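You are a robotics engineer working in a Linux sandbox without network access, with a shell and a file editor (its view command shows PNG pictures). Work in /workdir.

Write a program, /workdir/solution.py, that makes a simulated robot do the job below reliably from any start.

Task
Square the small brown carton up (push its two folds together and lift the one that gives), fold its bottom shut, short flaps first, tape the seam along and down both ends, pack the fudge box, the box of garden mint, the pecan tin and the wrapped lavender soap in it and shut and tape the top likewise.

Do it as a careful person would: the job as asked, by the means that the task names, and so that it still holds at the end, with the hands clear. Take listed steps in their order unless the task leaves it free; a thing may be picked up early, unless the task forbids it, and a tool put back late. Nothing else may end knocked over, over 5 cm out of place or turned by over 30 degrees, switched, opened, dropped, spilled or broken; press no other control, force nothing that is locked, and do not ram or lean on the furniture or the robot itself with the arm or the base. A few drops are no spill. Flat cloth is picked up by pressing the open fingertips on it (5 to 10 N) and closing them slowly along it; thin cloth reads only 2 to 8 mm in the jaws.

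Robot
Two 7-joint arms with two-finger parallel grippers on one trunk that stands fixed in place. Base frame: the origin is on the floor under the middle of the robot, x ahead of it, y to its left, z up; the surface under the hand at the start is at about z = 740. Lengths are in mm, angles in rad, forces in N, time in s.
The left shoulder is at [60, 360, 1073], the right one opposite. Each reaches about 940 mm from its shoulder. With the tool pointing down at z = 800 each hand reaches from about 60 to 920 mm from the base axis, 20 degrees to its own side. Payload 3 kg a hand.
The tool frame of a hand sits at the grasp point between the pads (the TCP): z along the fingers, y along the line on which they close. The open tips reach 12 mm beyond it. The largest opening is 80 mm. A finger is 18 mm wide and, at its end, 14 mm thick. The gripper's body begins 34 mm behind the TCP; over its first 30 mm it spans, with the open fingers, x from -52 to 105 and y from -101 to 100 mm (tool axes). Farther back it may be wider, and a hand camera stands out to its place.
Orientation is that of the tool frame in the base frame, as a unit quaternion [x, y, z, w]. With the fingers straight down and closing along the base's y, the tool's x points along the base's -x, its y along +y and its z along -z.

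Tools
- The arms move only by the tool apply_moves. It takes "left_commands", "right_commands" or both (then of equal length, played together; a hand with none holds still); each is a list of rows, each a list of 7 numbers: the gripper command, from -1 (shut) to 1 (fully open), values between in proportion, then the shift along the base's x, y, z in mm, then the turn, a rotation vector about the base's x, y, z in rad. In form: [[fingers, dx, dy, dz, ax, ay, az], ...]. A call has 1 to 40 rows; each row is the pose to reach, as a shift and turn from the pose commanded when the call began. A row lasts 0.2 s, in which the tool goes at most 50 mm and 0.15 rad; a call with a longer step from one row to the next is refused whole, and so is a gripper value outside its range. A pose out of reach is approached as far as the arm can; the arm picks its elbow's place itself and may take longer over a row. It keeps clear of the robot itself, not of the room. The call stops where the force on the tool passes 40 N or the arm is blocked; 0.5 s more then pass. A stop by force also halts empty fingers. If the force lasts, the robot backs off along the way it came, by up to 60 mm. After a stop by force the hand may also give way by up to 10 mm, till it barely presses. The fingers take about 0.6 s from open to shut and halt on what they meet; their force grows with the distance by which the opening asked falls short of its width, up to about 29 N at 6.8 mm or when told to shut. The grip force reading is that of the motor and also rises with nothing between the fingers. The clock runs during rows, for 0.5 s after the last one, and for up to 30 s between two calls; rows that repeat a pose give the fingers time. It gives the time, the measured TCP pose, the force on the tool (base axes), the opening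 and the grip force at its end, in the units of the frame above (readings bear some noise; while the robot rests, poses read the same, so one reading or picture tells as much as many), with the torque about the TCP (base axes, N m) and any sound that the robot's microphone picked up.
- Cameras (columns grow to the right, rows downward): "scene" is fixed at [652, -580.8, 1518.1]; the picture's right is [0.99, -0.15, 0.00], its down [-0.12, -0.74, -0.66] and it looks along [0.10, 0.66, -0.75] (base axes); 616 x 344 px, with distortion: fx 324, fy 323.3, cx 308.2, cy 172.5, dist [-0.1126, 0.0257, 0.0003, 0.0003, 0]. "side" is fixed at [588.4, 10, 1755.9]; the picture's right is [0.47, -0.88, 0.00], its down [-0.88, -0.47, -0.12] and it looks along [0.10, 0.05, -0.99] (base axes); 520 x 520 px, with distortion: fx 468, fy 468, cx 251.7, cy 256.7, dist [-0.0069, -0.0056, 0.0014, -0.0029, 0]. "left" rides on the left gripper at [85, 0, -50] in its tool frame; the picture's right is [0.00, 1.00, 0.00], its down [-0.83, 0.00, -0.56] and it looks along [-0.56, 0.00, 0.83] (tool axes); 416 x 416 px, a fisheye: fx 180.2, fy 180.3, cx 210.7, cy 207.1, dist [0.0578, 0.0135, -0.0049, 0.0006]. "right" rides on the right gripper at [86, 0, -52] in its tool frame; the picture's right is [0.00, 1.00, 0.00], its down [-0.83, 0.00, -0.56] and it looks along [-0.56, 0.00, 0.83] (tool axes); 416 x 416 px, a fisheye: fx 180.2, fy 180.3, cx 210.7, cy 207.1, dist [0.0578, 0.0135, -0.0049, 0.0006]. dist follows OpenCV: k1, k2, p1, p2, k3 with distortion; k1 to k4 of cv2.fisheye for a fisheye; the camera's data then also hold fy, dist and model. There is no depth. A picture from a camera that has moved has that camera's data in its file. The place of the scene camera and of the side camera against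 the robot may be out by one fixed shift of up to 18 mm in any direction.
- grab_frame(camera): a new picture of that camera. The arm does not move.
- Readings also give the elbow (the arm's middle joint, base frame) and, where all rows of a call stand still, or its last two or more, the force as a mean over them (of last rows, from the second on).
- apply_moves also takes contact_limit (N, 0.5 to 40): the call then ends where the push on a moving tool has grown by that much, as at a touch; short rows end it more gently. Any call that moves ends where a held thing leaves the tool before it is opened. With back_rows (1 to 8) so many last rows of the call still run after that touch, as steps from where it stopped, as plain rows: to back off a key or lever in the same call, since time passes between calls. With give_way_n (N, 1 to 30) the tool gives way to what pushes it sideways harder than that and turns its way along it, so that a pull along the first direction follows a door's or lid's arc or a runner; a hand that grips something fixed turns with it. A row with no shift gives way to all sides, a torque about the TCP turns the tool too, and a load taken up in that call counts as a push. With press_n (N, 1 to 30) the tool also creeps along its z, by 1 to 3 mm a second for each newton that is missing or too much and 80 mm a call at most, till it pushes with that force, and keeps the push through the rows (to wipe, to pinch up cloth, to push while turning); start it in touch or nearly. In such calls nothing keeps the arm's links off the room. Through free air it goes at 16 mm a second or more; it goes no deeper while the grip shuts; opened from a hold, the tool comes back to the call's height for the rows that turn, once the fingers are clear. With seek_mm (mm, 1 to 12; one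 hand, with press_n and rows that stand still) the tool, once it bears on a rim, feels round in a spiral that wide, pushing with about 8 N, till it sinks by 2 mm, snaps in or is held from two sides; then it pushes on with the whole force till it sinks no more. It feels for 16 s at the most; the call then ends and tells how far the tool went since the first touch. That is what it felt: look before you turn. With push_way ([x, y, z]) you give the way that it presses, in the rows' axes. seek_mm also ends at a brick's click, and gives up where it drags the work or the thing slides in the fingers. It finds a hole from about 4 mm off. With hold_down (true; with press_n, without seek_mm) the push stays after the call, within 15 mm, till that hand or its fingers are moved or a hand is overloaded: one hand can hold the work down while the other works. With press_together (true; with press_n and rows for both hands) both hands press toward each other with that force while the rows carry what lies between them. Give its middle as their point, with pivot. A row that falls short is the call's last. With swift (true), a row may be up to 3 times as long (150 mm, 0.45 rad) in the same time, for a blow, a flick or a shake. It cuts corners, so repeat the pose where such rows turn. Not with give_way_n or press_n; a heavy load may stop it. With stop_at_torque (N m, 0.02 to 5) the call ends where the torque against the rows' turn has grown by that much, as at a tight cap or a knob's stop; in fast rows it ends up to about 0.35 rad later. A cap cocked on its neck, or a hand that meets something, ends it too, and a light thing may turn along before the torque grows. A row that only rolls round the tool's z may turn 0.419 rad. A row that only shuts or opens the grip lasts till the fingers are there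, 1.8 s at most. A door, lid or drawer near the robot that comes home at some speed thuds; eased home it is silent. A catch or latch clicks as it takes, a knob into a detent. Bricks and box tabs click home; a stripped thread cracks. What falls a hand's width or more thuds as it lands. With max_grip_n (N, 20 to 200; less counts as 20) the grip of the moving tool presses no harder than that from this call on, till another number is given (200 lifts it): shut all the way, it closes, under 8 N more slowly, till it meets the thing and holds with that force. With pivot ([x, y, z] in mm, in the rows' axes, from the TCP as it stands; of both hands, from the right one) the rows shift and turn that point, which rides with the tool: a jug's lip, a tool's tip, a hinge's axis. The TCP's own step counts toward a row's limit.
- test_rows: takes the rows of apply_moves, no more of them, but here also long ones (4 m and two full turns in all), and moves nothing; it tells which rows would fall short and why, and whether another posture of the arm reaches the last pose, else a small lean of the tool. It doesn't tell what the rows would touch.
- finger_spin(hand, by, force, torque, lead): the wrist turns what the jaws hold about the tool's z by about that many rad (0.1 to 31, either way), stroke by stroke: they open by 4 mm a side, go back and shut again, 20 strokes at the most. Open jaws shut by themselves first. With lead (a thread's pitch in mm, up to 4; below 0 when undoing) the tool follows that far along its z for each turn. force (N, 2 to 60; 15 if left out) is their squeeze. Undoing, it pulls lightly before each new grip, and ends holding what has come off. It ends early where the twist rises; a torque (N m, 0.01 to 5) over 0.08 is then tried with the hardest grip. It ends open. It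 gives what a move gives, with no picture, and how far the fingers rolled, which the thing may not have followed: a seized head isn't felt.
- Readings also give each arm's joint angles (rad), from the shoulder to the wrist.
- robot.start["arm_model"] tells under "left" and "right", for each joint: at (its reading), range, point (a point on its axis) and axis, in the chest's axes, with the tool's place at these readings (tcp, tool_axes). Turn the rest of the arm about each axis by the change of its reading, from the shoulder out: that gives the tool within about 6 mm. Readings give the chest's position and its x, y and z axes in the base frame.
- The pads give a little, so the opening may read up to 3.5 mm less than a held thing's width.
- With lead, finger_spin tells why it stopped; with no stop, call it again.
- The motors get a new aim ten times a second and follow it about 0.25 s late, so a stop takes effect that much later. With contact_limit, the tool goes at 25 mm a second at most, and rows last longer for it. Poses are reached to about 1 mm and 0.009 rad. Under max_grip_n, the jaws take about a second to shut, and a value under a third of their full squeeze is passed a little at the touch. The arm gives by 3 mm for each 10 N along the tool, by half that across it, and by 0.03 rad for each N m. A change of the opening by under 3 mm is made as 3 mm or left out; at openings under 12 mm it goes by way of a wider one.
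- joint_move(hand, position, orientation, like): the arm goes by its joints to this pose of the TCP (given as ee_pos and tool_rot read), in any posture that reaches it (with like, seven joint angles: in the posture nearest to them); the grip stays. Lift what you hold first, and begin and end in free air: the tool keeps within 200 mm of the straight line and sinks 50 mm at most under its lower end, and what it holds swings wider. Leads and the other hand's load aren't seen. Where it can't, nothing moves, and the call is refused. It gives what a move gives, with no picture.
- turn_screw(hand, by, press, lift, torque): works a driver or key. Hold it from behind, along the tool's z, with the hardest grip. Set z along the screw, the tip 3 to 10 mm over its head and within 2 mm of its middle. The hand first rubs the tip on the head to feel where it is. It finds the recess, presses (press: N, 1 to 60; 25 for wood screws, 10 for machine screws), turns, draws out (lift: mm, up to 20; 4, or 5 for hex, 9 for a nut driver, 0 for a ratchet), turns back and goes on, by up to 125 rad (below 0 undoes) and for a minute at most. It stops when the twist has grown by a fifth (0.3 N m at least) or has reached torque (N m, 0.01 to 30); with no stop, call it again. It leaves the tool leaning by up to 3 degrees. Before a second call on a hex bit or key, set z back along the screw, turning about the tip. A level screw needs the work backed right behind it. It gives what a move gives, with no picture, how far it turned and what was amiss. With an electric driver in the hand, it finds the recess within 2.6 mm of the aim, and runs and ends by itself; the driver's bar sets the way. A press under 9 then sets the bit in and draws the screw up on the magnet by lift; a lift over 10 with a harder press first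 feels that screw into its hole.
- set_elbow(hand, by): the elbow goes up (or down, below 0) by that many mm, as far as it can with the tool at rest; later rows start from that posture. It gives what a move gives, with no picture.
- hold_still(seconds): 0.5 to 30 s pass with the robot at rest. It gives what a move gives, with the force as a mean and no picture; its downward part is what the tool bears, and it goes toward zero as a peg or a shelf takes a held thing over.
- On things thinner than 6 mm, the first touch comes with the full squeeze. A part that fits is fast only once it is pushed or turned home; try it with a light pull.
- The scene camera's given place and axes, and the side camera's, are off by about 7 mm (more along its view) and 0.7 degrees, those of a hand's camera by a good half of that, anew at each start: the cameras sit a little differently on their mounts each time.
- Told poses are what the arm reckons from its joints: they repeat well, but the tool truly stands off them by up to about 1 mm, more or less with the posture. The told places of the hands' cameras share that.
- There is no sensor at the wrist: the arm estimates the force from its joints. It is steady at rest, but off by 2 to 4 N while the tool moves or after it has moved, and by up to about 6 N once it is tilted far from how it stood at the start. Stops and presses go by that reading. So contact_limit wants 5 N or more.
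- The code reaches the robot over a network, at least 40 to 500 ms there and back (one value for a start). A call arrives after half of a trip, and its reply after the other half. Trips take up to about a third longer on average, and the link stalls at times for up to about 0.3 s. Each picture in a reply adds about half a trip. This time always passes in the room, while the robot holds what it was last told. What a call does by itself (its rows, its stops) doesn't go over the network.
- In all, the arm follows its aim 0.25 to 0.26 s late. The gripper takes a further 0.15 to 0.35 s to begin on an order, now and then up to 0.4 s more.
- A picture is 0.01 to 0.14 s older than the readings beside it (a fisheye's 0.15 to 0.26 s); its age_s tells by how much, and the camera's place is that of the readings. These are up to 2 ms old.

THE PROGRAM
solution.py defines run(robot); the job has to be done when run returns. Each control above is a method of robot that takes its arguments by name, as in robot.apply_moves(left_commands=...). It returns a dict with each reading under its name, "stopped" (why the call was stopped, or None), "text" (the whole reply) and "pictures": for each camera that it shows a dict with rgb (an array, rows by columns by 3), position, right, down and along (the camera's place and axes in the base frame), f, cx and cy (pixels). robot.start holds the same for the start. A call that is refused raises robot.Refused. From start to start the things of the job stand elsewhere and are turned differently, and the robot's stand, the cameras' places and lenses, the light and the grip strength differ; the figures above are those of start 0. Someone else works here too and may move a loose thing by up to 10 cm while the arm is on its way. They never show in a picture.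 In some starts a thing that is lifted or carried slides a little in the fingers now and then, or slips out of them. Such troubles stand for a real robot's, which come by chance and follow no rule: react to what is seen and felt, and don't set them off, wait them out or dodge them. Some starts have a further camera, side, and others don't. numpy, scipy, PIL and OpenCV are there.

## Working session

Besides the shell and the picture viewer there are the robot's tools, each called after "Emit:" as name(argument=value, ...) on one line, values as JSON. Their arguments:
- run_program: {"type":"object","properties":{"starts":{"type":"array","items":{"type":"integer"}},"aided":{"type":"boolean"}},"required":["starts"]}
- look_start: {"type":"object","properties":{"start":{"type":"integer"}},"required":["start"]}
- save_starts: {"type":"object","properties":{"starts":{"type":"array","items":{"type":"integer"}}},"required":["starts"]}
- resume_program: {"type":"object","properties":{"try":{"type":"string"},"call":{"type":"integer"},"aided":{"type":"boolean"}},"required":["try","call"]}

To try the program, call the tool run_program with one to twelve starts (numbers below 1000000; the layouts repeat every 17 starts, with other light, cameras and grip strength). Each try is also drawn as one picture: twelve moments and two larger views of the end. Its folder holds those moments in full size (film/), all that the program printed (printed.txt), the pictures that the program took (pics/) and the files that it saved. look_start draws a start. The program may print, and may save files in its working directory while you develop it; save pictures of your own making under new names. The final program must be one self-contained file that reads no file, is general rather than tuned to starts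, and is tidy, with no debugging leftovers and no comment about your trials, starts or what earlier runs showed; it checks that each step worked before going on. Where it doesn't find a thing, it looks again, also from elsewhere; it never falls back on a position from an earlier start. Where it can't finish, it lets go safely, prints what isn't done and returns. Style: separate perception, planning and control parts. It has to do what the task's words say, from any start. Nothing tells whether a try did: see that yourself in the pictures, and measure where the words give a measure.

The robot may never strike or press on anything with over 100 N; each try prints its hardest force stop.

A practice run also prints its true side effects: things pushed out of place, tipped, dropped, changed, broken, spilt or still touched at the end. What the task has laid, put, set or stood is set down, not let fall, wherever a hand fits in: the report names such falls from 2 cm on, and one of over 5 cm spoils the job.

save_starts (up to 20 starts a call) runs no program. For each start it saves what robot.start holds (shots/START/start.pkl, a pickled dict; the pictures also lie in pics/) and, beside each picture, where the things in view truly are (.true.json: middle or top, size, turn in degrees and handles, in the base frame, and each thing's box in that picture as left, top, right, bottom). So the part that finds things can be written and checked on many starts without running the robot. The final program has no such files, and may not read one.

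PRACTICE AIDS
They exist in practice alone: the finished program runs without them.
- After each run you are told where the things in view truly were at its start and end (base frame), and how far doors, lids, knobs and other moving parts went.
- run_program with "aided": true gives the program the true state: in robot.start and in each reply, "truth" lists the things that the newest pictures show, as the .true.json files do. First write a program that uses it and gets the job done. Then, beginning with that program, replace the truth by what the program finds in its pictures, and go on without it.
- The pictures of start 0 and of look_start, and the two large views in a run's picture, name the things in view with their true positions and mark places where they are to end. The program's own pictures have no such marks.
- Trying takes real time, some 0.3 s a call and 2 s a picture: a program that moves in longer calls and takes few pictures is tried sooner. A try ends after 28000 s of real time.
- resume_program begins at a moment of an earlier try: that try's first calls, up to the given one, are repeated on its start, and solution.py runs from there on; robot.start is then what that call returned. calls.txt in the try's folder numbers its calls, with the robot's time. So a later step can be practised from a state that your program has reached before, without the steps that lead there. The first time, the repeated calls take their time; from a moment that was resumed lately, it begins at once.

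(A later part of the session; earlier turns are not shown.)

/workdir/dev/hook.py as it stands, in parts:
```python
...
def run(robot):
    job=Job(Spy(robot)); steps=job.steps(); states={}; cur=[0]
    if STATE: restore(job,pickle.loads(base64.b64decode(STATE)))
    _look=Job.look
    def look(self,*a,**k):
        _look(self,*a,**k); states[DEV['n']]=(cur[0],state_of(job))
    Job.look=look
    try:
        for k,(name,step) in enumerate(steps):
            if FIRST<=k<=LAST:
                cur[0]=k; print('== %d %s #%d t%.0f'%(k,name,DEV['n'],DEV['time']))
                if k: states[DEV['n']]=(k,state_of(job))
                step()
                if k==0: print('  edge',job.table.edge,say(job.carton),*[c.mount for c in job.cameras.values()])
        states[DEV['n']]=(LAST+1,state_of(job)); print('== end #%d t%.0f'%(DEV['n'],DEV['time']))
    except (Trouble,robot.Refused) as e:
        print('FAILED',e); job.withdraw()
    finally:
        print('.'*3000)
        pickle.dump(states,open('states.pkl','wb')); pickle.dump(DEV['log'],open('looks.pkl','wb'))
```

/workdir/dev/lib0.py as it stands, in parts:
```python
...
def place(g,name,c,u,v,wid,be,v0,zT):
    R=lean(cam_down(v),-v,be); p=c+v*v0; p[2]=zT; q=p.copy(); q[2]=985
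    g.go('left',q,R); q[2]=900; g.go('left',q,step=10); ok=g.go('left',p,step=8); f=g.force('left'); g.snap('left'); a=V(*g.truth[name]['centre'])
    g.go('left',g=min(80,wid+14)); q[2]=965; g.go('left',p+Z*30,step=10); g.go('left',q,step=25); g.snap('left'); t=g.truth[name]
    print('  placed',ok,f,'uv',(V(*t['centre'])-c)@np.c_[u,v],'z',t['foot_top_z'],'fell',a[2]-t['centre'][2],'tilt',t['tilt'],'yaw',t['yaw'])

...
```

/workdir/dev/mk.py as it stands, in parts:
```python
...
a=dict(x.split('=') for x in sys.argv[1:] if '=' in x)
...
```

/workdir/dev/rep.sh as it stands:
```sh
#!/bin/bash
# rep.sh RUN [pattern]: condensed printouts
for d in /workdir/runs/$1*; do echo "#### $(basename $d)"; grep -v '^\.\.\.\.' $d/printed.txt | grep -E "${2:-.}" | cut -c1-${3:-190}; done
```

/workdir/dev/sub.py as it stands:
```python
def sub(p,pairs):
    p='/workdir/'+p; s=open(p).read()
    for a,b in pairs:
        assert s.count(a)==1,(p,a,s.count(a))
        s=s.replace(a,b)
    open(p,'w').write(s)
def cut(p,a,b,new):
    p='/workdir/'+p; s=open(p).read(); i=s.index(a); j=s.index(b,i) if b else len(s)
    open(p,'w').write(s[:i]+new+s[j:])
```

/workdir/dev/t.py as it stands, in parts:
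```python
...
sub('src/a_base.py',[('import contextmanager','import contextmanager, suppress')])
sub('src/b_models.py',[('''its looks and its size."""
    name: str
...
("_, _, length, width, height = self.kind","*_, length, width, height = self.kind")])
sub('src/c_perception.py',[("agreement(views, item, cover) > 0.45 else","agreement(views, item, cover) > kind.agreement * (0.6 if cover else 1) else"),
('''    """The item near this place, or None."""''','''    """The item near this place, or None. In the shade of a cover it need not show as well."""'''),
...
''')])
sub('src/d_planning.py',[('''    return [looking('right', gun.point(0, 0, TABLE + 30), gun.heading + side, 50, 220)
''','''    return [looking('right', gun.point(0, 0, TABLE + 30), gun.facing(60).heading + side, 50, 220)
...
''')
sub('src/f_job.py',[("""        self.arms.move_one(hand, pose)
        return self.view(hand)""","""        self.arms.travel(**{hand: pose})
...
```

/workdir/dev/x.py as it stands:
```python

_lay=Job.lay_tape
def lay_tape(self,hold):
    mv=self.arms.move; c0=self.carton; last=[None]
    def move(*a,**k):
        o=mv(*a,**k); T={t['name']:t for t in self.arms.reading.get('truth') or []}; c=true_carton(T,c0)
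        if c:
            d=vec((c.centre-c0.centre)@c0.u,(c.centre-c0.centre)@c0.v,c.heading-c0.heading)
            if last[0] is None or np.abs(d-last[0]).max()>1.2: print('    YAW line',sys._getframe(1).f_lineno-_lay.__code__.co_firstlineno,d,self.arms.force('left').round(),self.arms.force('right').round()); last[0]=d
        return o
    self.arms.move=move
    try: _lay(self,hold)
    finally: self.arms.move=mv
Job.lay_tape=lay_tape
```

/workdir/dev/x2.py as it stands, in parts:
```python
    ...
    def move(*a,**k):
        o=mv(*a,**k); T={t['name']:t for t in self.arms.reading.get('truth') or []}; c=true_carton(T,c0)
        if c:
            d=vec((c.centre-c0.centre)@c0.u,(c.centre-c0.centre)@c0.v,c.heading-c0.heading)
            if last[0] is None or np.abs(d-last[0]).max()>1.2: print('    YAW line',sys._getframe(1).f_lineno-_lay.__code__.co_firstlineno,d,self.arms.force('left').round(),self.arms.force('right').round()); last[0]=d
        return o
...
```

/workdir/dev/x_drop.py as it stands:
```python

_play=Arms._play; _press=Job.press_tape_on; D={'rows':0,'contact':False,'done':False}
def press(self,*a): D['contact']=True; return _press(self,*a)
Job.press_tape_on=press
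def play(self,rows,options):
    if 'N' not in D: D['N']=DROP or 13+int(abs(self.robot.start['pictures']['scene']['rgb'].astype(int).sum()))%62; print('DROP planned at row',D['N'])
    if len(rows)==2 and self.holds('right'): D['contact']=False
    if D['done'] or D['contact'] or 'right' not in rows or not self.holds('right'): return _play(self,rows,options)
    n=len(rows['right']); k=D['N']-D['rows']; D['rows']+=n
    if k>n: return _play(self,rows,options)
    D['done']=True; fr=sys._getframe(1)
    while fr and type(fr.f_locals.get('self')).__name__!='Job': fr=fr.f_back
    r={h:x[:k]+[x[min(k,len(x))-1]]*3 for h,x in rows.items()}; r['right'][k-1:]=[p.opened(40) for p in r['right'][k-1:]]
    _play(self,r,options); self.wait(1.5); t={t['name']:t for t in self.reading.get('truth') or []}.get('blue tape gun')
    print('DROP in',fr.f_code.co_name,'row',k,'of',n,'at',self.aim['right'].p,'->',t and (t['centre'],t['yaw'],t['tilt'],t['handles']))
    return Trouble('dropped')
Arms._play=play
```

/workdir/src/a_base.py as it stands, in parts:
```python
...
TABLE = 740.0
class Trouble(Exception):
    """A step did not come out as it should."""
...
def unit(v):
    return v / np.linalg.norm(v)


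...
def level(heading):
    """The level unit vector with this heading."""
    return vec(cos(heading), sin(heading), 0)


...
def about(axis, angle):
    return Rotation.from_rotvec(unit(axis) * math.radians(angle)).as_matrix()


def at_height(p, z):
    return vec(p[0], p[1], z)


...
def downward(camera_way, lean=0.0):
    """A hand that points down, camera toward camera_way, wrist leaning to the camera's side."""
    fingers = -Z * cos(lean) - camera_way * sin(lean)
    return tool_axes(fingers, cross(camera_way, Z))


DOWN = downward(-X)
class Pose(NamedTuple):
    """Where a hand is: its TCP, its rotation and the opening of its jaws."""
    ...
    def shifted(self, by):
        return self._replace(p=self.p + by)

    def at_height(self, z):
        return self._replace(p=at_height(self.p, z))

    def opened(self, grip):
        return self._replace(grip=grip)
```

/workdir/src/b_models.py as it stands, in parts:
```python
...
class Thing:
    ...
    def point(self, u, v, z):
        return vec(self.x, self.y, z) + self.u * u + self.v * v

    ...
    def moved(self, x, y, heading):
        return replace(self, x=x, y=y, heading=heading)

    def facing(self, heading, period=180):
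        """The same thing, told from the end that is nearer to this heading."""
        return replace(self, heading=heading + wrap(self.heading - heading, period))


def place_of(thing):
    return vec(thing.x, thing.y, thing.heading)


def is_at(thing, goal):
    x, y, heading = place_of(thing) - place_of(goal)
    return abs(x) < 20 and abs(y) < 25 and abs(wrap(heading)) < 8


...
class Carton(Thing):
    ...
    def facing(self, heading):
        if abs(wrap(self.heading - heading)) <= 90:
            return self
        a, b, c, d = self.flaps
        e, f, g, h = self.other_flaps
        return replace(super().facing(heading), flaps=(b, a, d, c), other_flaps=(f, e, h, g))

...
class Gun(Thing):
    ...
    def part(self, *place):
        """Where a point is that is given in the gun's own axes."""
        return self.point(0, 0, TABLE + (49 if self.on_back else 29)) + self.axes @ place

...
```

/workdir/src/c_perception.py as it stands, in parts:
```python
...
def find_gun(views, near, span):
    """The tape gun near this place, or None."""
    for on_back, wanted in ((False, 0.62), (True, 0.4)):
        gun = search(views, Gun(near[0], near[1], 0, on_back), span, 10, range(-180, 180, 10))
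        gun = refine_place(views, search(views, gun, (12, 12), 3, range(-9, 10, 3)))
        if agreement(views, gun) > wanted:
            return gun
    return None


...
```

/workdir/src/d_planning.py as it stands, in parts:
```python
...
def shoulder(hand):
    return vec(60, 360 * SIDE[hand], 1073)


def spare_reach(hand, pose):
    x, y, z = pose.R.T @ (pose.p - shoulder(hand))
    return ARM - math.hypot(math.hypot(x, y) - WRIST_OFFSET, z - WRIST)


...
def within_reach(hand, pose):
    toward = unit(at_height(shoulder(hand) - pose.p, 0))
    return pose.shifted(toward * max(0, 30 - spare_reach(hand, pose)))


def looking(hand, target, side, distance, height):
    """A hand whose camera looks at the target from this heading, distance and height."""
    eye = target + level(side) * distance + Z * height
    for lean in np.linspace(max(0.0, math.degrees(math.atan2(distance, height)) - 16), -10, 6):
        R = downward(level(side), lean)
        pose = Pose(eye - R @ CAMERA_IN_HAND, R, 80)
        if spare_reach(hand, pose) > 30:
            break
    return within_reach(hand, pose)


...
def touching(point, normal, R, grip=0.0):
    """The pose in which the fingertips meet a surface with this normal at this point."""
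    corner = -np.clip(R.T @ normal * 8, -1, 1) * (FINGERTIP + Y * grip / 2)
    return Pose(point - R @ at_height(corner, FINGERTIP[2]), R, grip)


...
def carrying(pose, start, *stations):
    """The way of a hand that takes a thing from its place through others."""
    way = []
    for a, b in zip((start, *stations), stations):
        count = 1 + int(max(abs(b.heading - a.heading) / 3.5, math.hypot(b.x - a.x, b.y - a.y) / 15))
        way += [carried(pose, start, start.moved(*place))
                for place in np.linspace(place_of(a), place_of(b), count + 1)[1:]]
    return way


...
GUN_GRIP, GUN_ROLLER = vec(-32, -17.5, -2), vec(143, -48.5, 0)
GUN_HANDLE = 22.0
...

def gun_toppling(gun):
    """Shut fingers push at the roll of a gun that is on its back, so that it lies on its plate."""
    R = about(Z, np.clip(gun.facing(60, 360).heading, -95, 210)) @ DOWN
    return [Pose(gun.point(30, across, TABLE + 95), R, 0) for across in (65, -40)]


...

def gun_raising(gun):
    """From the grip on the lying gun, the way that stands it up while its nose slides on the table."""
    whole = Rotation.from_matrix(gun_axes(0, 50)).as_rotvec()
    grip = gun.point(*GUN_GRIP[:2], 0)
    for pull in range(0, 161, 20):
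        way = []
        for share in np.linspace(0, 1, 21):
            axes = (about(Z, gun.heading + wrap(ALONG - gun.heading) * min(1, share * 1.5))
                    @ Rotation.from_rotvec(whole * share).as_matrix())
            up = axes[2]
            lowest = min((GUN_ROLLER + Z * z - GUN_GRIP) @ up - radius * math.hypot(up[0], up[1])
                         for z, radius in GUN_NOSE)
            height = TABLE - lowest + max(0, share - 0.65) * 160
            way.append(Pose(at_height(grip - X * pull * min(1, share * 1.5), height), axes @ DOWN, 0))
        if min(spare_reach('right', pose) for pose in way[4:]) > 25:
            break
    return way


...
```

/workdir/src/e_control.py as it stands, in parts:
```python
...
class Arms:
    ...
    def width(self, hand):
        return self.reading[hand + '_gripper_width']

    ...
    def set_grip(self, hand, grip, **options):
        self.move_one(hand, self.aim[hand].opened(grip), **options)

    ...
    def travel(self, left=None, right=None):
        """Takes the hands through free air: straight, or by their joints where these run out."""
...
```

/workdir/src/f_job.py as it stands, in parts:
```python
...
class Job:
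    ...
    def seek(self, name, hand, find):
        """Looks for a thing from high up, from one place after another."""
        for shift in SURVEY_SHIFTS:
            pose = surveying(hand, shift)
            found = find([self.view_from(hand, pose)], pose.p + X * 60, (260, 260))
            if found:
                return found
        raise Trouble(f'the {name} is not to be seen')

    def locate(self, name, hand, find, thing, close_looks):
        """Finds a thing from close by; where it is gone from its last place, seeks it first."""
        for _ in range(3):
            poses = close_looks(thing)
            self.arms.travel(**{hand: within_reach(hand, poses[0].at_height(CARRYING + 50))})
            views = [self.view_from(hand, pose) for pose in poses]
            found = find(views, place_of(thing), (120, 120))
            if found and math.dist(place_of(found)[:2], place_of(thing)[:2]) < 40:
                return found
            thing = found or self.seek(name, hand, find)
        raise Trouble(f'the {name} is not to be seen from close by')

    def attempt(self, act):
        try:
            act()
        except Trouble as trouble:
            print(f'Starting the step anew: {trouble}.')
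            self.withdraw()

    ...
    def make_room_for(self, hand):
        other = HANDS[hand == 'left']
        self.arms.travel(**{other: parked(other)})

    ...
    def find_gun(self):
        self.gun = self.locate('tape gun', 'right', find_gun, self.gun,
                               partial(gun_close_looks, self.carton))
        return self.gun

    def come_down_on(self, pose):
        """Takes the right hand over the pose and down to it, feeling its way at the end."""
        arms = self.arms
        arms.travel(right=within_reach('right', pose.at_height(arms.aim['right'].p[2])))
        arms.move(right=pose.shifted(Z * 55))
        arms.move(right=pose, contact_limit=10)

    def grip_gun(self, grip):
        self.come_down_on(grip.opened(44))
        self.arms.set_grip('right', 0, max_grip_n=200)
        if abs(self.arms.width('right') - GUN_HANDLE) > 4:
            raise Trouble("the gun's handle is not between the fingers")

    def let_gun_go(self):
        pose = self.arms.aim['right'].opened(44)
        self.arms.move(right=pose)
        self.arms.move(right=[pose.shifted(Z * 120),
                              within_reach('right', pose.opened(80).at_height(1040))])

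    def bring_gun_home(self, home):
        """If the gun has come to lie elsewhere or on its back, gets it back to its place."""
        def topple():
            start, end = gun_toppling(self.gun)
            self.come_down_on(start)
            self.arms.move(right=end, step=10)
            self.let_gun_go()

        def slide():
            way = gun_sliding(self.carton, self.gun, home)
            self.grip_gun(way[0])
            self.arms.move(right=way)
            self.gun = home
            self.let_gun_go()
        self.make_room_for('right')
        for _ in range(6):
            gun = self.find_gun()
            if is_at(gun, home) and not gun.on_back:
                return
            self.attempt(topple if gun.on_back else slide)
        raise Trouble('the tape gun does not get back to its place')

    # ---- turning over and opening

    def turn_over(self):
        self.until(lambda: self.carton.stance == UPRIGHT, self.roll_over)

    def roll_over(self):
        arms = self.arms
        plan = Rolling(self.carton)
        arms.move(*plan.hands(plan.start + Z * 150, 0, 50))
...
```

View /workdir/runs/083_start8/film.png

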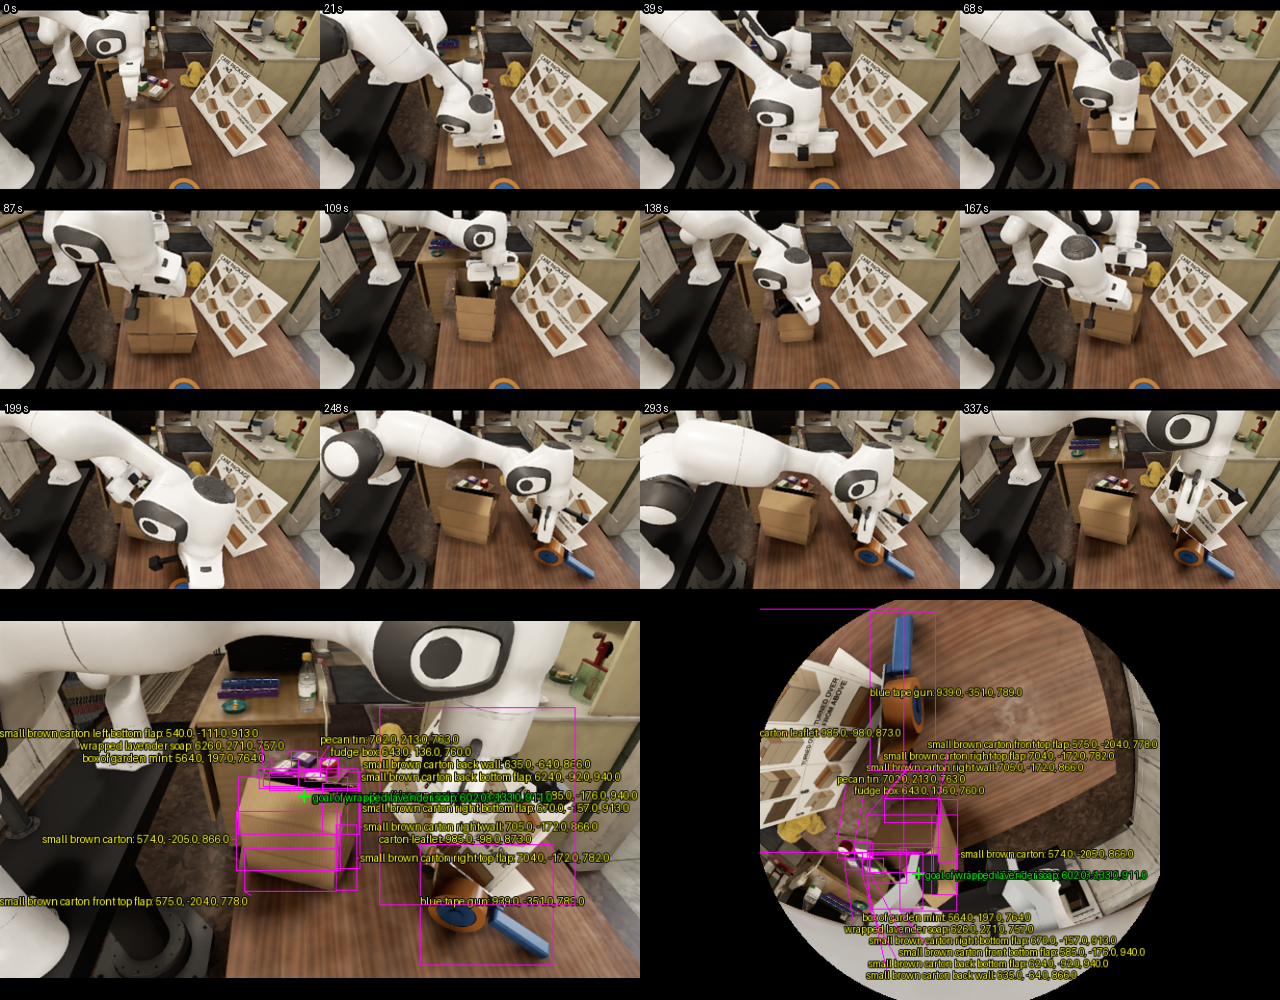

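```bash
cd /workdir/dev; python - <<'E'
from sub import *
cut('src/d_planning.py','def gun_toppling','def gun_raising','''def reaching(point):
    """The right hand's shut fingertips at a point, leaning as much as it takes to get there."""
    inward = unit(at_height(shoulder('right') - point, 0))
    poses = [touching(point, Z, downward(inward, lean)) for lean in range(10, 46, 7)]
    return next((pose for pose in poses if spare_reach('right', pose) > 25), poses[-1])


def gun_toppling(gun):
    """A push at the roll of a gun that is on its back, which lays it on its plate."""
    return [reaching(gun.point(30, across, TABLE + 85)) for across in (80, -30)]


def gun_turning_place(carton, home):
    x, y, _ = carton.point(0, 0, 0) + unit(home.point(0, 0, 0) - carton.point(0, 0, 0)) * 320
    return home.moved(x, y, home.heading)


def gun_pulling(gun, goal):
    """Fingertips that press on the roll's core and pull the lying gun to the goal."""
    core = gun.part(37.5, 9, 29 - 5)
    return [reaching(core), reaching(goal.point(0, 0, core[2]))]


def gun_sliding(gun, turning_place, home):
    """A grip on the handle, and the way that turns the lying gun where it can and slides it home."""
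    gun = gun.facing(20, 360)
    grip = Pose(gun.part(-45, *GUN_GRIP[1:]), about(Z, gun.heading + 180 * (gun.heading < -80)) @ DOWN, 0)
    stations = [replace(turning_place, heading=gun.heading), turning_place]
    return [grip, *carrying(grip, gun, *stations * (abs(gun.heading - home.heading) > 30), home)]


''')
cut('src/f_job.py','    def come_down_on','    # ---- turning over','''    def come_down_on(self, pose):
        """Takes the right hand over the pose and down to it, feeling its way at the end."""
        arms = self.arms
        arms.travel(right=within_reach('right', pose.at_height(max(arms.aim['right'].p[2], 940))))
        arms.move(right=pose.shifted(Z * 55))
        return arms.move(right=pose, contact_limit=10, may_stop=True)

    def grip_gun(self, grip):
        if not self.come_down_on(grip.opened(44)):
            raise Trouble("the fingers do not get past the gun's handle")
        self.arms.set_grip('right', 0, max_grip_n=200)
        if abs(self.arms.width('right') - GUN_HANDLE) > 4:
            raise Trouble("the gun's handle is not between the fingers")

    def let_gun_go(self):
        pose = self.arms.aim['right'].opened(44)
        self.arms.move(right=pose)
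        self.arms.move(right=[pose.shifted(Z * 120),
                              within_reach('right', pose.opened(80).at_height(1040))])

    def bring_gun_home(self, home):
        """If the gun has come to lie elsewhere or on its back, gets it back to its place."""
        self.make_room_for('right')
        for _ in range(7):
            gun = self.find_gun()
            if is_at(gun, home) and not gun.on_back:
                return
            self.attempt(partial(self.shift_gun, home))
        raise Trouble('the tape gun does not get back to its place')

    def shift_gun(self, home):
        arms, gun = self.arms, self.gun
        clear = gun_turning_place(self.carton, home)
        if gun.on_back:
            start, end = gun_toppling(gun)
            self.come_down_on(start)
            arms.move(right=end, step=10)
        elif min(distance(gun, clear), distance(gun, home)) > 80:
            start, end = gun_pulling(gun, clear)
            self.come_down_on(start)
            arms.move(right=[start, end], step=10)
            self.gun = clear
        else:
            way = gun_sliding(gun, clear, home)
            self.grip_gun(way[0])
            arms.move(right=way)
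            self.gun = home
        self.let_gun_go()

''')
sub('src/f_job.py',[("math.dist(place_of(found)[:2], place_of(thing)[:2]) < 40","distance(found, thing) < 40")])
sub('src/b_models.py',[("def is_at(","def distance(a, b):\n    return math.hypot(a.x - b.x, a.y - b.y)\n\n\ndef is_at(")])
sub('src/d_planning.py',[("math.hypot(b.x - a.x, b.y - a.y) / 15","distance(a, b) / 15"),
("def looking(hand, target, side, distance, height):\n    \"\"\"A hand whose camera looks at the target from this heading, distance and height.\"\"\"\n    eye = target + level(side) * distance + Z * height\n    for lean in np.linspace(max(0.0, math.degrees(math.atan2(distance, height)) - 16), -10, 6):",
 "def looking(hand, target, side, away, height):\n    \"\"\"A hand whose camera looks at the target from this heading, so far away and so high.\"\"\"\n    eye = target + level(side) * away + Z * height\n    for lean in np.linspace(max(0.0, math.degrees(math.atan2(away, height)) - 16), -10, 6):")])
E
cd /workdir; sed -i "s/print('.'\*3000)/print('.'*1500)/" dev/hook.py; python dev/mk.py from=082_start8:75 last=4 extra=dev/x2.py
```

```text
(no output)
```

Emit:
resume_program(try="082_start8", call=75, aided=true)

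```text
start 8: the program crashed; ended at 318 s after 70 calls; force stops 0; side effects: none; picture: runs/084_start8/film.png
truly, at the start (base frame, mm): small brown carton middle [624.0, -102.0, 742.0], turned -88.0 degrees; fudge box middle [643.0, 136.0, 760.0], turned 53.0 degrees; small brown carton inside top [579.0, -103.0, 818.0], turned -88.0 degrees; box of garden mint middle [564.0, 197.0, 764.0], turned 53.0 degrees; pecan tin middle [702.0, 213.0, 763.0], turned 53.0 degrees; wrapped lavender soap middle [626.0, 271.0, 757.0], turned 53.0 degrees; small brown carton front bottom flap middle [535.0, -104.0, 742.0], turned to 0.0 degrees (shut 90.0, open 0.0); small brown carton left bottom flap middle [538.0, -74.0, 748.0], turned to 0.0 degrees (shut 90.0, open 0.0); small brown carton back bottom flap middle [539.0, -254.0, 751.0], turned to 0.0 degrees (shut 90.0, open 0.0); wooden gift tray middle [631.0, 202.0, 745.0], turned 53.0 degrees; small brown carton left wall middle [623.0, -71.0, 748.0], turned to 2.0 degrees (shut 90.0, open 0.0); small brown carton back wall middle [628.0, -251.0, 751.0], turned to 178.0 degrees (shut 90.0, open 0.0); small brown carton right bottom flap middle [543.0, -284.0, 744.0], turned to -0.0 degrees (shut 90.0, open 0.0); small brown carton right wall middle [628.0, -282.0, 744.0], turned to 2.0 degrees (shut 90.0, open 0.0); small brown carton left top flap middle [708.0, -69.0, 748.0], turned to 0.0 degrees (shut 90.0, open 0.0); small brown carton front top flap middle [712.0, -99.0, 742.0], turned to 0.0 degrees (shut 90.0, open 0.0)
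truly, at the end (base frame, mm): small brown carton middle [575.0, -203.0, 866.0], turned -20.0 degrees; fudge box middle [643.0, 136.0, 760.0], turned 53.0 degrees; box of garden mint middle [564.0, 197.0, 764.0], turned 53.0 degrees; pecan tin middle [702.0, 213.0, 763.0], turned 53.0 degrees; wrapped lavender soap middle [626.0, 271.0, 757.0], turned 53.0 degrees; blue tape gun middle [690.0, -482.0, 769.0], turned 117.0 degrees; small brown carton right wall middle [705.0, -169.0, 866.0], turned to 87.4 degrees (shut 90.0, open 0.0); small brown carton right bottom flap middle [670.0, -155.0, 913.0], turned to 90.4 degrees (shut 90.0, open 0.0); small brown carton front bottom flap middle [586.0, -175.0, 940.0], turned to 53.2 degrees (shut 90.0, open 0.0); small brown carton front top flap middle [575.0, -203.0, 778.0], turned to 1.2 degrees (shut 90.0, open 0.0); small brown carton right top flap middle [704.0, -169.0, 782.0], turned to 1.0 degrees (shut 90.0, open 0.0); lid middle [650.0, 560.0, 1010.0], turned 90.0 degrees; small brown carton back bottom flap middle [624.0, -90.0, 940.0], turned to 53.3 degrees (shut 90.0, open 0.0); small brown carton left bottom flap middle [540.0, -110.0, 913.0], turned to 90.6 degrees (shut 90.0, open 0.0); wooden gift tray middle [631.0, 202.0, 745.0], turned 53.0 degrees; small brown carton back wall middle [634.0, -62.0, 866.0], turned to 92.6 degrees (shut 90.0, open 0.0)
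truly, parts that move: small brown carton front bottom flap turns from 90 (shut) to 0 (open) degrees: 0 at the start, 0 to 90.3 on the way, 53.2 at the end; small brown carton left bottom flap turns from 90 (shut) to 0 (open) degrees: 0 at the start, 0 to 90.7 on the way, 90.6 at the end; small brown carton back bottom flap turns from 90 (shut) to 0 (open) degrees: 0 at the start, 0 to 90.3 on the way, 53.3 at the end; small brown carton left wall turns from 90 (shut) to 0 (open) degrees: 2 at the start, 2 to 87.4 on the way, 87.4 at the end; small brown carton back wall turns from 90 (shut) to 0 (open) degrees: 178 at the start, 92.6 to 178 on the way, 92.6 at the end; small brown carton right bottom flap turns from 90 (shut) to 0 (open) degrees: -0 at the start, -0 to 90.5 on the way, 90.4 at the end; small brown carton right wall turns from 90 (shut) to 0 (open) degrees: 2 at the start, 2 to 87.4 on the way, 87.4 at the end; small brown carton left top flap turns from 90 (shut) to 0 (open) degrees: 0 at the start, 0 to 0 on the way, 0 at the end
......................................................................................................................................................................................................................................................................................................................................................................................................................................................................................................................................................................................................................................................................................................................................................................................................................................................................................................................................................................................................................................................................................................................................................................................................................................................................................................................................................................................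......................................................................................................................................................
Traceback (most recent call last):
  File "solution.py", line 2066, in run
    step()
    ~~~~^^
  File "solution.py", line 1706, in tape
    self.bring_gun_home(home)
    ~~~~~~~~~~~~~~~~~~~^^^^^^
  File "solution.py", line 1813, in bring_gun_home
    self.attempt(partial(self.shift_gun, home))
    ~~~~~~~~~~~~^^^^^^^^^^^^^^^^^^^^^^^^^^^^^^^
  File "solution.py", line 1471, in attempt
    act()
    ~~~^^
  File "solution.py", line 1829, in shift_gun
    way = gun_sliding(gun, clear, home)
  File "solution.py", line 1129, in gun_sliding
    return [grip, *carrying(grip, gun, *stations * (abs(gun.heading - home.heading) > 30), home)]
                                        ~~~~~~~~~^~~~~~~~~~~~~~~~~~~~~~~~~~~~~~~~~~~~~~~~
TypeError: can't multiply sequence by non-int of type 'numpy.bool'
```

```bash
cd /workdir; dev/rep.sh 084 . 200 | grep -v 'heard: rip'
```

```text
#### 084_start8
== 4 taping the bottom #0 t183
DROP planned at row 30
  gun #80 (666,-483,-3) a0.95 err [ 1.4 -1.4  0.1] ('', [740.0, 798.0], 0)
  gun #87 (667,-484,-3) a0.95 err [ 2.1 -2.3 -0.3] ('', [740.0, 798.0], 0)
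    #91 tape gun in hand [-31.1  17.9  -2.1] w22.1 
    #93 move:2097 F[ 1  0 13][ 4 -2  2] w78.5,40.5  heard: thud
DROP in move row 9 of 12 at [ 802.8 -294.4 1030.6] -> ([782.0, -280.0, 871.0], 160.0, 90, [[794.0, -284.0, 965.0]])
Starting the step anew: dropped.
    #99 locate:1461 F[1 0 1][ 2 -2  0] w79.9,79.9  right hand out of reach, approached as far as the arm can: row 7 (row 7: joint 7 at its end (1 is at the shoul
    #100 jm travel right [0.0, 0.6, -0.4, 1.6, 1.5, 1.5, 2.1] -> [ 0.5  0.5 -0.9  1.7  0.4  1.2 -0.4] 
  gun #104 None err None ([964.0, -367.0, 789.0], [676.0, 903.0], 90)
  gun #106 (824,-335,-170) a0.40 err [-139.8   31.7   42.8] ('', [676.0, 903.0], 90)
  gun #111 None err None ([964.0, -367.0, 789.0], [676.0, 903.0], 90)
  gun #113 (967,-367,148) a0.65 err [ 3.2 -0.3  1.5] ('', [676.0, 903.0], 90)
  gun #118 (964,-369,147) a0.56 err [ 0.1 -2.1 -0.2] ('', [676.0, 903.0], 90)
  gun #129 (957,-348,129) a0.90 err [ 0.3 -2.5  0.7] ('', [740.0, 798.0], 0)
  gun #140 (693,-485,117) a0.88 err [ 2.8 -3.1  0.5] ('', [740.0, 798.0], 0)
  gun #145 (690,-484,118) a0.96 err [ 0.3 -2.   0.6] ('', [740.0, 798.0], 0)
Traceback (most recent call last):
  File "solution.py", line 2066, in run
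    step()
    ~~~~^^
  File "solution.py", line 1706, in tape
    self.bring_gun_home(home)
    ~~~~~~~~~~~~~~~~~~~^^^^^^
  File "solution.py", line 1813, in bring_gun_home
    self.attempt(partial(self.shift_gun, home))
    ~~~~~~~~~~~~^^^^^^^^^^^^^^^^^^^^^^^^^^^^^^^
  File "solution.py", line 1471, in attempt
    act()
    ~~~^^
  File "solution.py", line 1829, in shift_gun
    way = gun_sliding(gun, clear, home)
  File "solution.py", line 1129, in gun_sliding
    return [grip, *carrying(grip, gun, *stations * (abs(gun.heading - home.heading) > 30), home)]
                                        ~~~~~~~~~^~~~~~~~~~~~~~~~~~~~~~~~~~~~~~~~~~~~~~~~
TypeError: can't multiply sequence by non-int of type 'numpy.bool'
```

```bash
cd /workdir/dev; python - <<'E'
from sub import *
sub('src/d_planning.py',[('''    stations = [replace(turning_place, heading=gun.heading), turning_place]
    return [grip, *carrying(grip, gun, *stations * (abs(gun.heading - home.heading) > 30), home)]
''','''    turn = [replace(turning_place, heading=gun.heading), turning_place]
    return [grip, *carrying(grip, gun, *(turn if abs(gun.heading - home.heading) > 30 else []), home)]
''')])
sub('src/c_perception.py',[('(True, 0.4))','(True, 0.42))')])
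sub('src/f_job.py',[('pose.p + X * 60, (260, 260))','pose.p + X * 110, (320, 280))')])
E
cd /workdir; (echo "DROP=0"; cat dev/x_drop.py dev/x.py) > dev/x2.py; python dev/mk.py last=4 extra=dev/x2.py
```

```text
(no output)
```

Emit:
run_program(starts=[18,19,20,21,22,24,27,30], aided=true)

```text
start 18: the program ran to its end; ended at 460 s after 212 calls; force stops 0; side effects: none; picture: runs/085_start18/film.png
truly, at the start (base frame, mm): fudge box middle [731.0, 179.0, 760.0], turned -87.0 degrees; small brown carton inside top [727.0, -161.0, 818.0], turned -99.0 degrees; box of garden mint middle [831.0, 184.0, 764.0], turned -87.0 degrees; pecan tin middle [736.0, 82.0, 763.0], turned -87.0 degrees; wrapped lavender soap middle [831.0, 87.0, 757.0], turned -87.0 degrees; small brown carton back bottom flap middle [660.0, -302.0, 751.0], turned to 0.0 degrees (shut 90.0, open 0.0); small brown carton right bottom flap middle [659.0, -332.0, 744.0], turned to -0.0 degrees (shut 90.0, open 0.0); small brown carton front bottom flap middle [683.0, -154.0, 742.0], turned to 0.0 degrees (shut 90.0, open 0.0); small brown carton left bottom flap middle [692.0, -125.0, 748.0], turned to 0.0 degrees (shut 90.0, open 0.0); lid middle [750.0, 510.0, 1010.0], turned 90.0 degrees; small brown carton back wall middle [748.0, -316.0, 751.0], turned to 178.0 degrees (shut 90.0, open 0.0); small brown carton right wall middle [743.0, -346.0, 744.0], turned to 2.0 degrees (shut 90.0, open 0.0); small brown carton left wall middle [776.0, -138.0, 748.0], turned to 2.0 degrees (shut 90.0, open 0.0); water bottle middle [750.0, 510.0, 906.0], turned 90.0 degrees; wooden gift tray middle [783.0, 137.0, 745.0], turned -87.0 degrees; fish oil capsule middle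 [470.0, 513.0, 810.0], turned 2.0 degrees
truly, at the end (base frame, mm): small brown carton middle [641.0, -234.0, 866.0], turned -19.0 degrees; fudge box middle [731.0, 179.0, 760.0], turned -87.0 degrees; small brown carton inside top [667.0, -162.0, 911.0], turned -19.0 degrees; box of garden mint middle [831.0, 184.0, 764.0], turned -87.0 degrees; pecan tin middle [736.0, 82.0, 763.0], turned -87.0 degrees; wrapped lavender soap middle [831.0, 87.0, 757.0], turned -87.0 degrees; small brown carton front bottom flap middle [654.0, -198.0, 917.0], turned to 90.2 degrees (shut 90.0, open 0.0); small brown carton back bottom flap middle [685.0, -128.0, 917.0], turned to 90.3 degrees (shut 90.0, open 0.0); small brown carton left bottom flap middle [604.0, -141.0, 913.0], turned to 90.7 degrees (shut 90.0, open 0.0); small brown carton right bottom flap middle [735.0, -184.0, 913.0], turned to 90.3 degrees (shut 90.0, open 0.0); small brown carton back wall middle [698.0, -92.0, 866.0], turned to 92.3 degrees (shut 90.0, open 0.0); small brown carton left wall middle [569.0, -127.0, 866.0], turned to 87.7 degrees (shut 90.0, open 0.0); small brown carton right wall middle [770.0, -198.0, 866.0], turned to 87.7 degrees (shut 90.0, open 0.0); small brown carton front top flap middle [642.0, -234.0, 778.0], turned to 0.9 degrees (shut 90.0, open 0.0); small brown carton left top flap middle [569.0, -127.0, 782.0], turned to -0.0 degrees (shut 90.0, open 0.0); small brown carton back top flap middle [698.0, -92.0, 778.0], turned to 1.4 degrees (shut 90.0, open 0.0)
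truly, parts that move: small brown carton back bottom flap turns from 90 (shut) to 0 (open) degrees: 0 at the start, -2.4 to 90.3 on the way, 90.3 at the end; small brown carton right bottom flap turns from 90 (shut) to 0 (open) degrees: -0 at the start, -0.1 to 149.3 on the way, 90.3 at the end; small brown carton front bottom flap turns from 90 (shut) to 0 (open) degrees: 0 at the start, -1.7 to 90.2 on the way, 90.2 at the end; small brown carton left bottom flap turns from 90 (shut) to 0 (open) degrees: 0 at the start, 0 to 150 on the way, 90.7 at the end; small brown carton back wall turns from 90 (shut) to 0 (open) degrees: 178 at the start, 45 to 178 on the way, 92.3 at the end; small brown carton right wall turns from 90 (shut) to 0 (open) degrees: 2 at the start, 2 to 135 on the way, 87.7 at the end; small brown carton left wall turns from 90 (shut) to 0 (open) degrees: 2 at the start, 2 to 135 on the way, 87.7 at the end; small brown carton right top flap turns from 90 (shut) to 0 (open) degrees: -0 at the start, -0 to -0 on the way, 0 at the end
.1 
    YAW line 5 [-0.4  0.7  0.4] [ 1.  1. 12.] [-4. -1. -4.]
    #184 move:2097 F[ 0  1 11][ 2 -4 -4] w79.0,22.5  heard: rip
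    #185 move:2097 F[-1  0 11][ 1 -2 -3] w79.0,22.7  heard: rip, rip
    #189 tape gun in hand [-34.   19.3  -3.3] w22.7 SLID
    #189 move:2097 F[-3  2 12][-2 -1  2] w39.9,22.7  heard: rip, rip, rip, rip, rip
    #190 move:2097 F[-2  2 13][-7  2 -3] w39.9,22.1  heard: rip, rip
    #192 tape gun in hand [-34.9  16.8  -3.4] w22.1 SLID
    YAW line 26 [2.3 1.4 0.9] [ 4. -0. 12.] [-14.   3.  -4.]
    #193 move:2097 F[ 5 -1 11][-9  3 -3] w39.5,22.1  heard: rip, rip
    #194 move:2097 F[ 3  0 10][-5  1 -6] w39.5,22.1  heard: snap
    YAW line 19 [0.9 2.3 1. ] [2. 3. 1.] [-5.  2. -5.]
  gun #205 (760,-558,10) a0.94 err [-2.6  0.  -0.7] ('', [740.0, 798.0], 0)
  TAPE #208 [1.0, 1.0, 1.0] laps(670,-163,-20) c88 F[99, 98, 90, 90] a0.75
  look #211 t458 laps(669,-164,-20) c87 F[99, 98, 89, 89] a0.71 | true laps(670,-163,-20) c88 F[90, 91, 90, 90] 0.3s
== end #212 t460
............................................................................................................................................................................................................................................................................................................................................................................................................................................................................................................................................................................................................................................................................................................................................................................................................................................................................................................................................................................................................................................................................................................................................................................................................................................................................................................................................................................................................................................................................................................................................................

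start 19: the program ran to its end; ended at 513 s after 191 calls; force stops 0; side effects: none; picture: runs/085_start19/film.png
truly, at the start (base frame, mm): small brown carton middle [640.0, -72.0, 742.0], turned -86.0 degrees; fudge box middle [624.0, 131.0, 760.0], turned 70.0 degrees; small brown carton inside top [595.0, -75.0, 818.0], turned -86.0 degrees; box of garden mint middle [530.0, 165.0, 764.0], turned 70.0 degrees; pecan tin middle [657.0, 222.0, 763.0], turned 70.0 degrees; wrapped lavender soap middle [567.0, 254.0, 757.0], turned 70.0 degrees; small brown carton back bottom flap middle [561.0, -227.0, 751.0], turned to 0.0 degrees (shut 90.0, open 0.0); small brown carton front bottom flap middle [551.0, -78.0, 742.0], turned to 0.0 degrees (shut 90.0, open 0.0); small brown carton left bottom flap middle [553.0, -47.0, 748.0], turned to 0.0 degrees (shut 90.0, open 0.0); wooden gift tray middle [592.0, 190.0, 745.0], turned 70.0 degrees; small brown carton back wall middle [650.0, -221.0, 751.0], turned to 178.0 degrees (shut 90.0, open 0.0); small brown carton left wall middle [638.0, -42.0, 748.0], turned to 2.0 degrees (shut 90.0, open 0.0); small brown carton right wall middle [652.0, -252.0, 744.0], turned to 2.0 degrees (shut 90.0, open 0.0); small brown carton back top flap middle [738.0, -215.0, 751.0], turned to 0.0 degrees (shut 90.0, open 0.0); small brown carton left top flap middle [722.0, -36.0, 748.0], turned to 0.0 degrees (shut 90.0, open 0.0); small brown carton front top flap middle [728.0, -66.0, 742.0], turned to 0.0 degrees (shut 90.0, open 0.0)
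truly, at the end (base frame, mm): small brown carton middle [686.0, -121.0, 866.0], turned 18.0 degrees; fudge box middle [624.0, 131.0, 760.0], turned 70.0 degrees; small brown carton inside top [662.0, -48.0, 911.0], turned 18.0 degrees; box of garden mint middle [530.0, 165.0, 764.0], turned 70.0 degrees; pecan tin middle [657.0, 222.0, 763.0], turned 70.0 degrees; wrapped lavender soap middle [567.0, 254.0, 757.0], turned 70.0 degrees; small brown carton back bottom flap middle [656.0, -9.0, 917.0], turned to 90.3 degrees (shut 90.0, open 0.0); small brown carton front bottom flap middle [674.0, -84.0, 917.0], turned to 90.3 degrees (shut 90.0, open 0.0); small brown carton left bottom flap middle [600.0, -70.0, 913.0], turned to 90.9 degrees (shut 90.0, open 0.0); small brown carton right bottom flap middle [730.0, -24.0, 913.0], turned to 90.5 degrees (shut 90.0, open 0.0); small brown carton back wall middle [644.0, 27.0, 866.0], turned to 92.6 degrees (shut 90.0, open 0.0); small brown carton left wall middle [563.0, -80.0, 866.0], turned to 87.4 degrees (shut 90.0, open 0.0); small brown carton right wall middle [766.0, -13.0, 866.0], turned to 87.4 degrees (shut 90.0, open 0.0); small brown carton back top flap middle [644.0, 26.0, 778.0], turned to 1.5 degrees (shut 90.0, open 0.0); small brown carton front top flap middle [686.0, -121.0, 778.0], turned to -0.7 degrees (shut 90.0, open 0.0); small brown carton left top flap middle [563.0, -80.0, 782.0], turned to 0.0 degrees (shut 90.0, open 0.0)
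truly, parts that move: small brown carton back bottom flap turns from 90 (shut) to 0 (open) degrees: 0 at the start, -5.1 to 90.3 on the way, 90.3 at the end; small brown carton front bottom flap turns from 90 (shut) to 0 (open) degrees: 0 at the start, -5 to 90.3 on the way, 90.3 at the end; small brown carton left bottom flap turns from 90 (shut) to 0 (open) degrees: 0 at the start, 0 to 150.3 on the way, 90.9 at the end; small brown carton back wall turns from 90 (shut) to 0 (open) degrees: 178 at the start, 45 to 178 on the way, 92.6 at the end; small brown carton left wall turns from 90 (shut) to 0 (open) degrees: 2 at the start, 2 to 135 on the way, 87.4 at the end; small brown carton right wall turns from 90 (shut) to 0 (open) degrees: 2 at the start, 2 to 135 on the way, 87.4 at the end; small brown carton back top flap turns from 90 (shut) to 0 (open) degrees: 0 at the start, -1 to 1.5 on the way, 1.5 at the end; small brown carton left top flap turns from 90 (shut) to 0 (open) degrees: 0 at the start, 0 to 0 on the way, 0 at the end
38,-11) c80 F[100, 95, 90, 90] a-0.01
  look #157 t425 laps(668,-59,19) c86 F[100, 95, 54, 69] a0.73 | true laps(668,-57,20) c87 F[90, 91, 90, 90] 2.7s
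  gun #167 (670,-483,9) a0.86 err [-1.4 -0.3 -0.5] ('', [740.0, 798.0], 0)
    #171 tape gun in hand [-34.4  18.   -1.4] w22.1 
    #173 move:2097 F[ 2  0 12][ 1  1 -7] w79.8,22.1  right hand out of reach, approached as far as the arm can: row 8 (row 8: the arm is stretched; short by 23.0 m
    #174 tape_seam:1737 F[ 2  1 12][ 0  2 -6] w79.8,22.1  right hand out of reach, approached as far as the arm can: row 8 (row 8: the arm is stretched; short by 11.0 m
    #175 jm tape_seam right [-0.2, 1.2, 0.3, 0.4, 1.2, 1.8, 1.5] -> [-0.4  0.3 -0.3  1.8  1.5  1.9  0.3] 
  gun #184 (670,-483,9) a0.89 err [-1.8  0.1 -0.7] ('', [740.0, 798.0], 0)
  TAPE #187 [1.0, 1.0, 1.0] laps(667,-49,18) c88 F[100, 95, 90, 90] a0.72
  look #190 t510 laps(666,-47,18) c87 F[100, 95, 89, 89] a0.73 | true laps(665,-47,18) c87 F[90, 91, 90, 90] 0.3s
== end #191 t513
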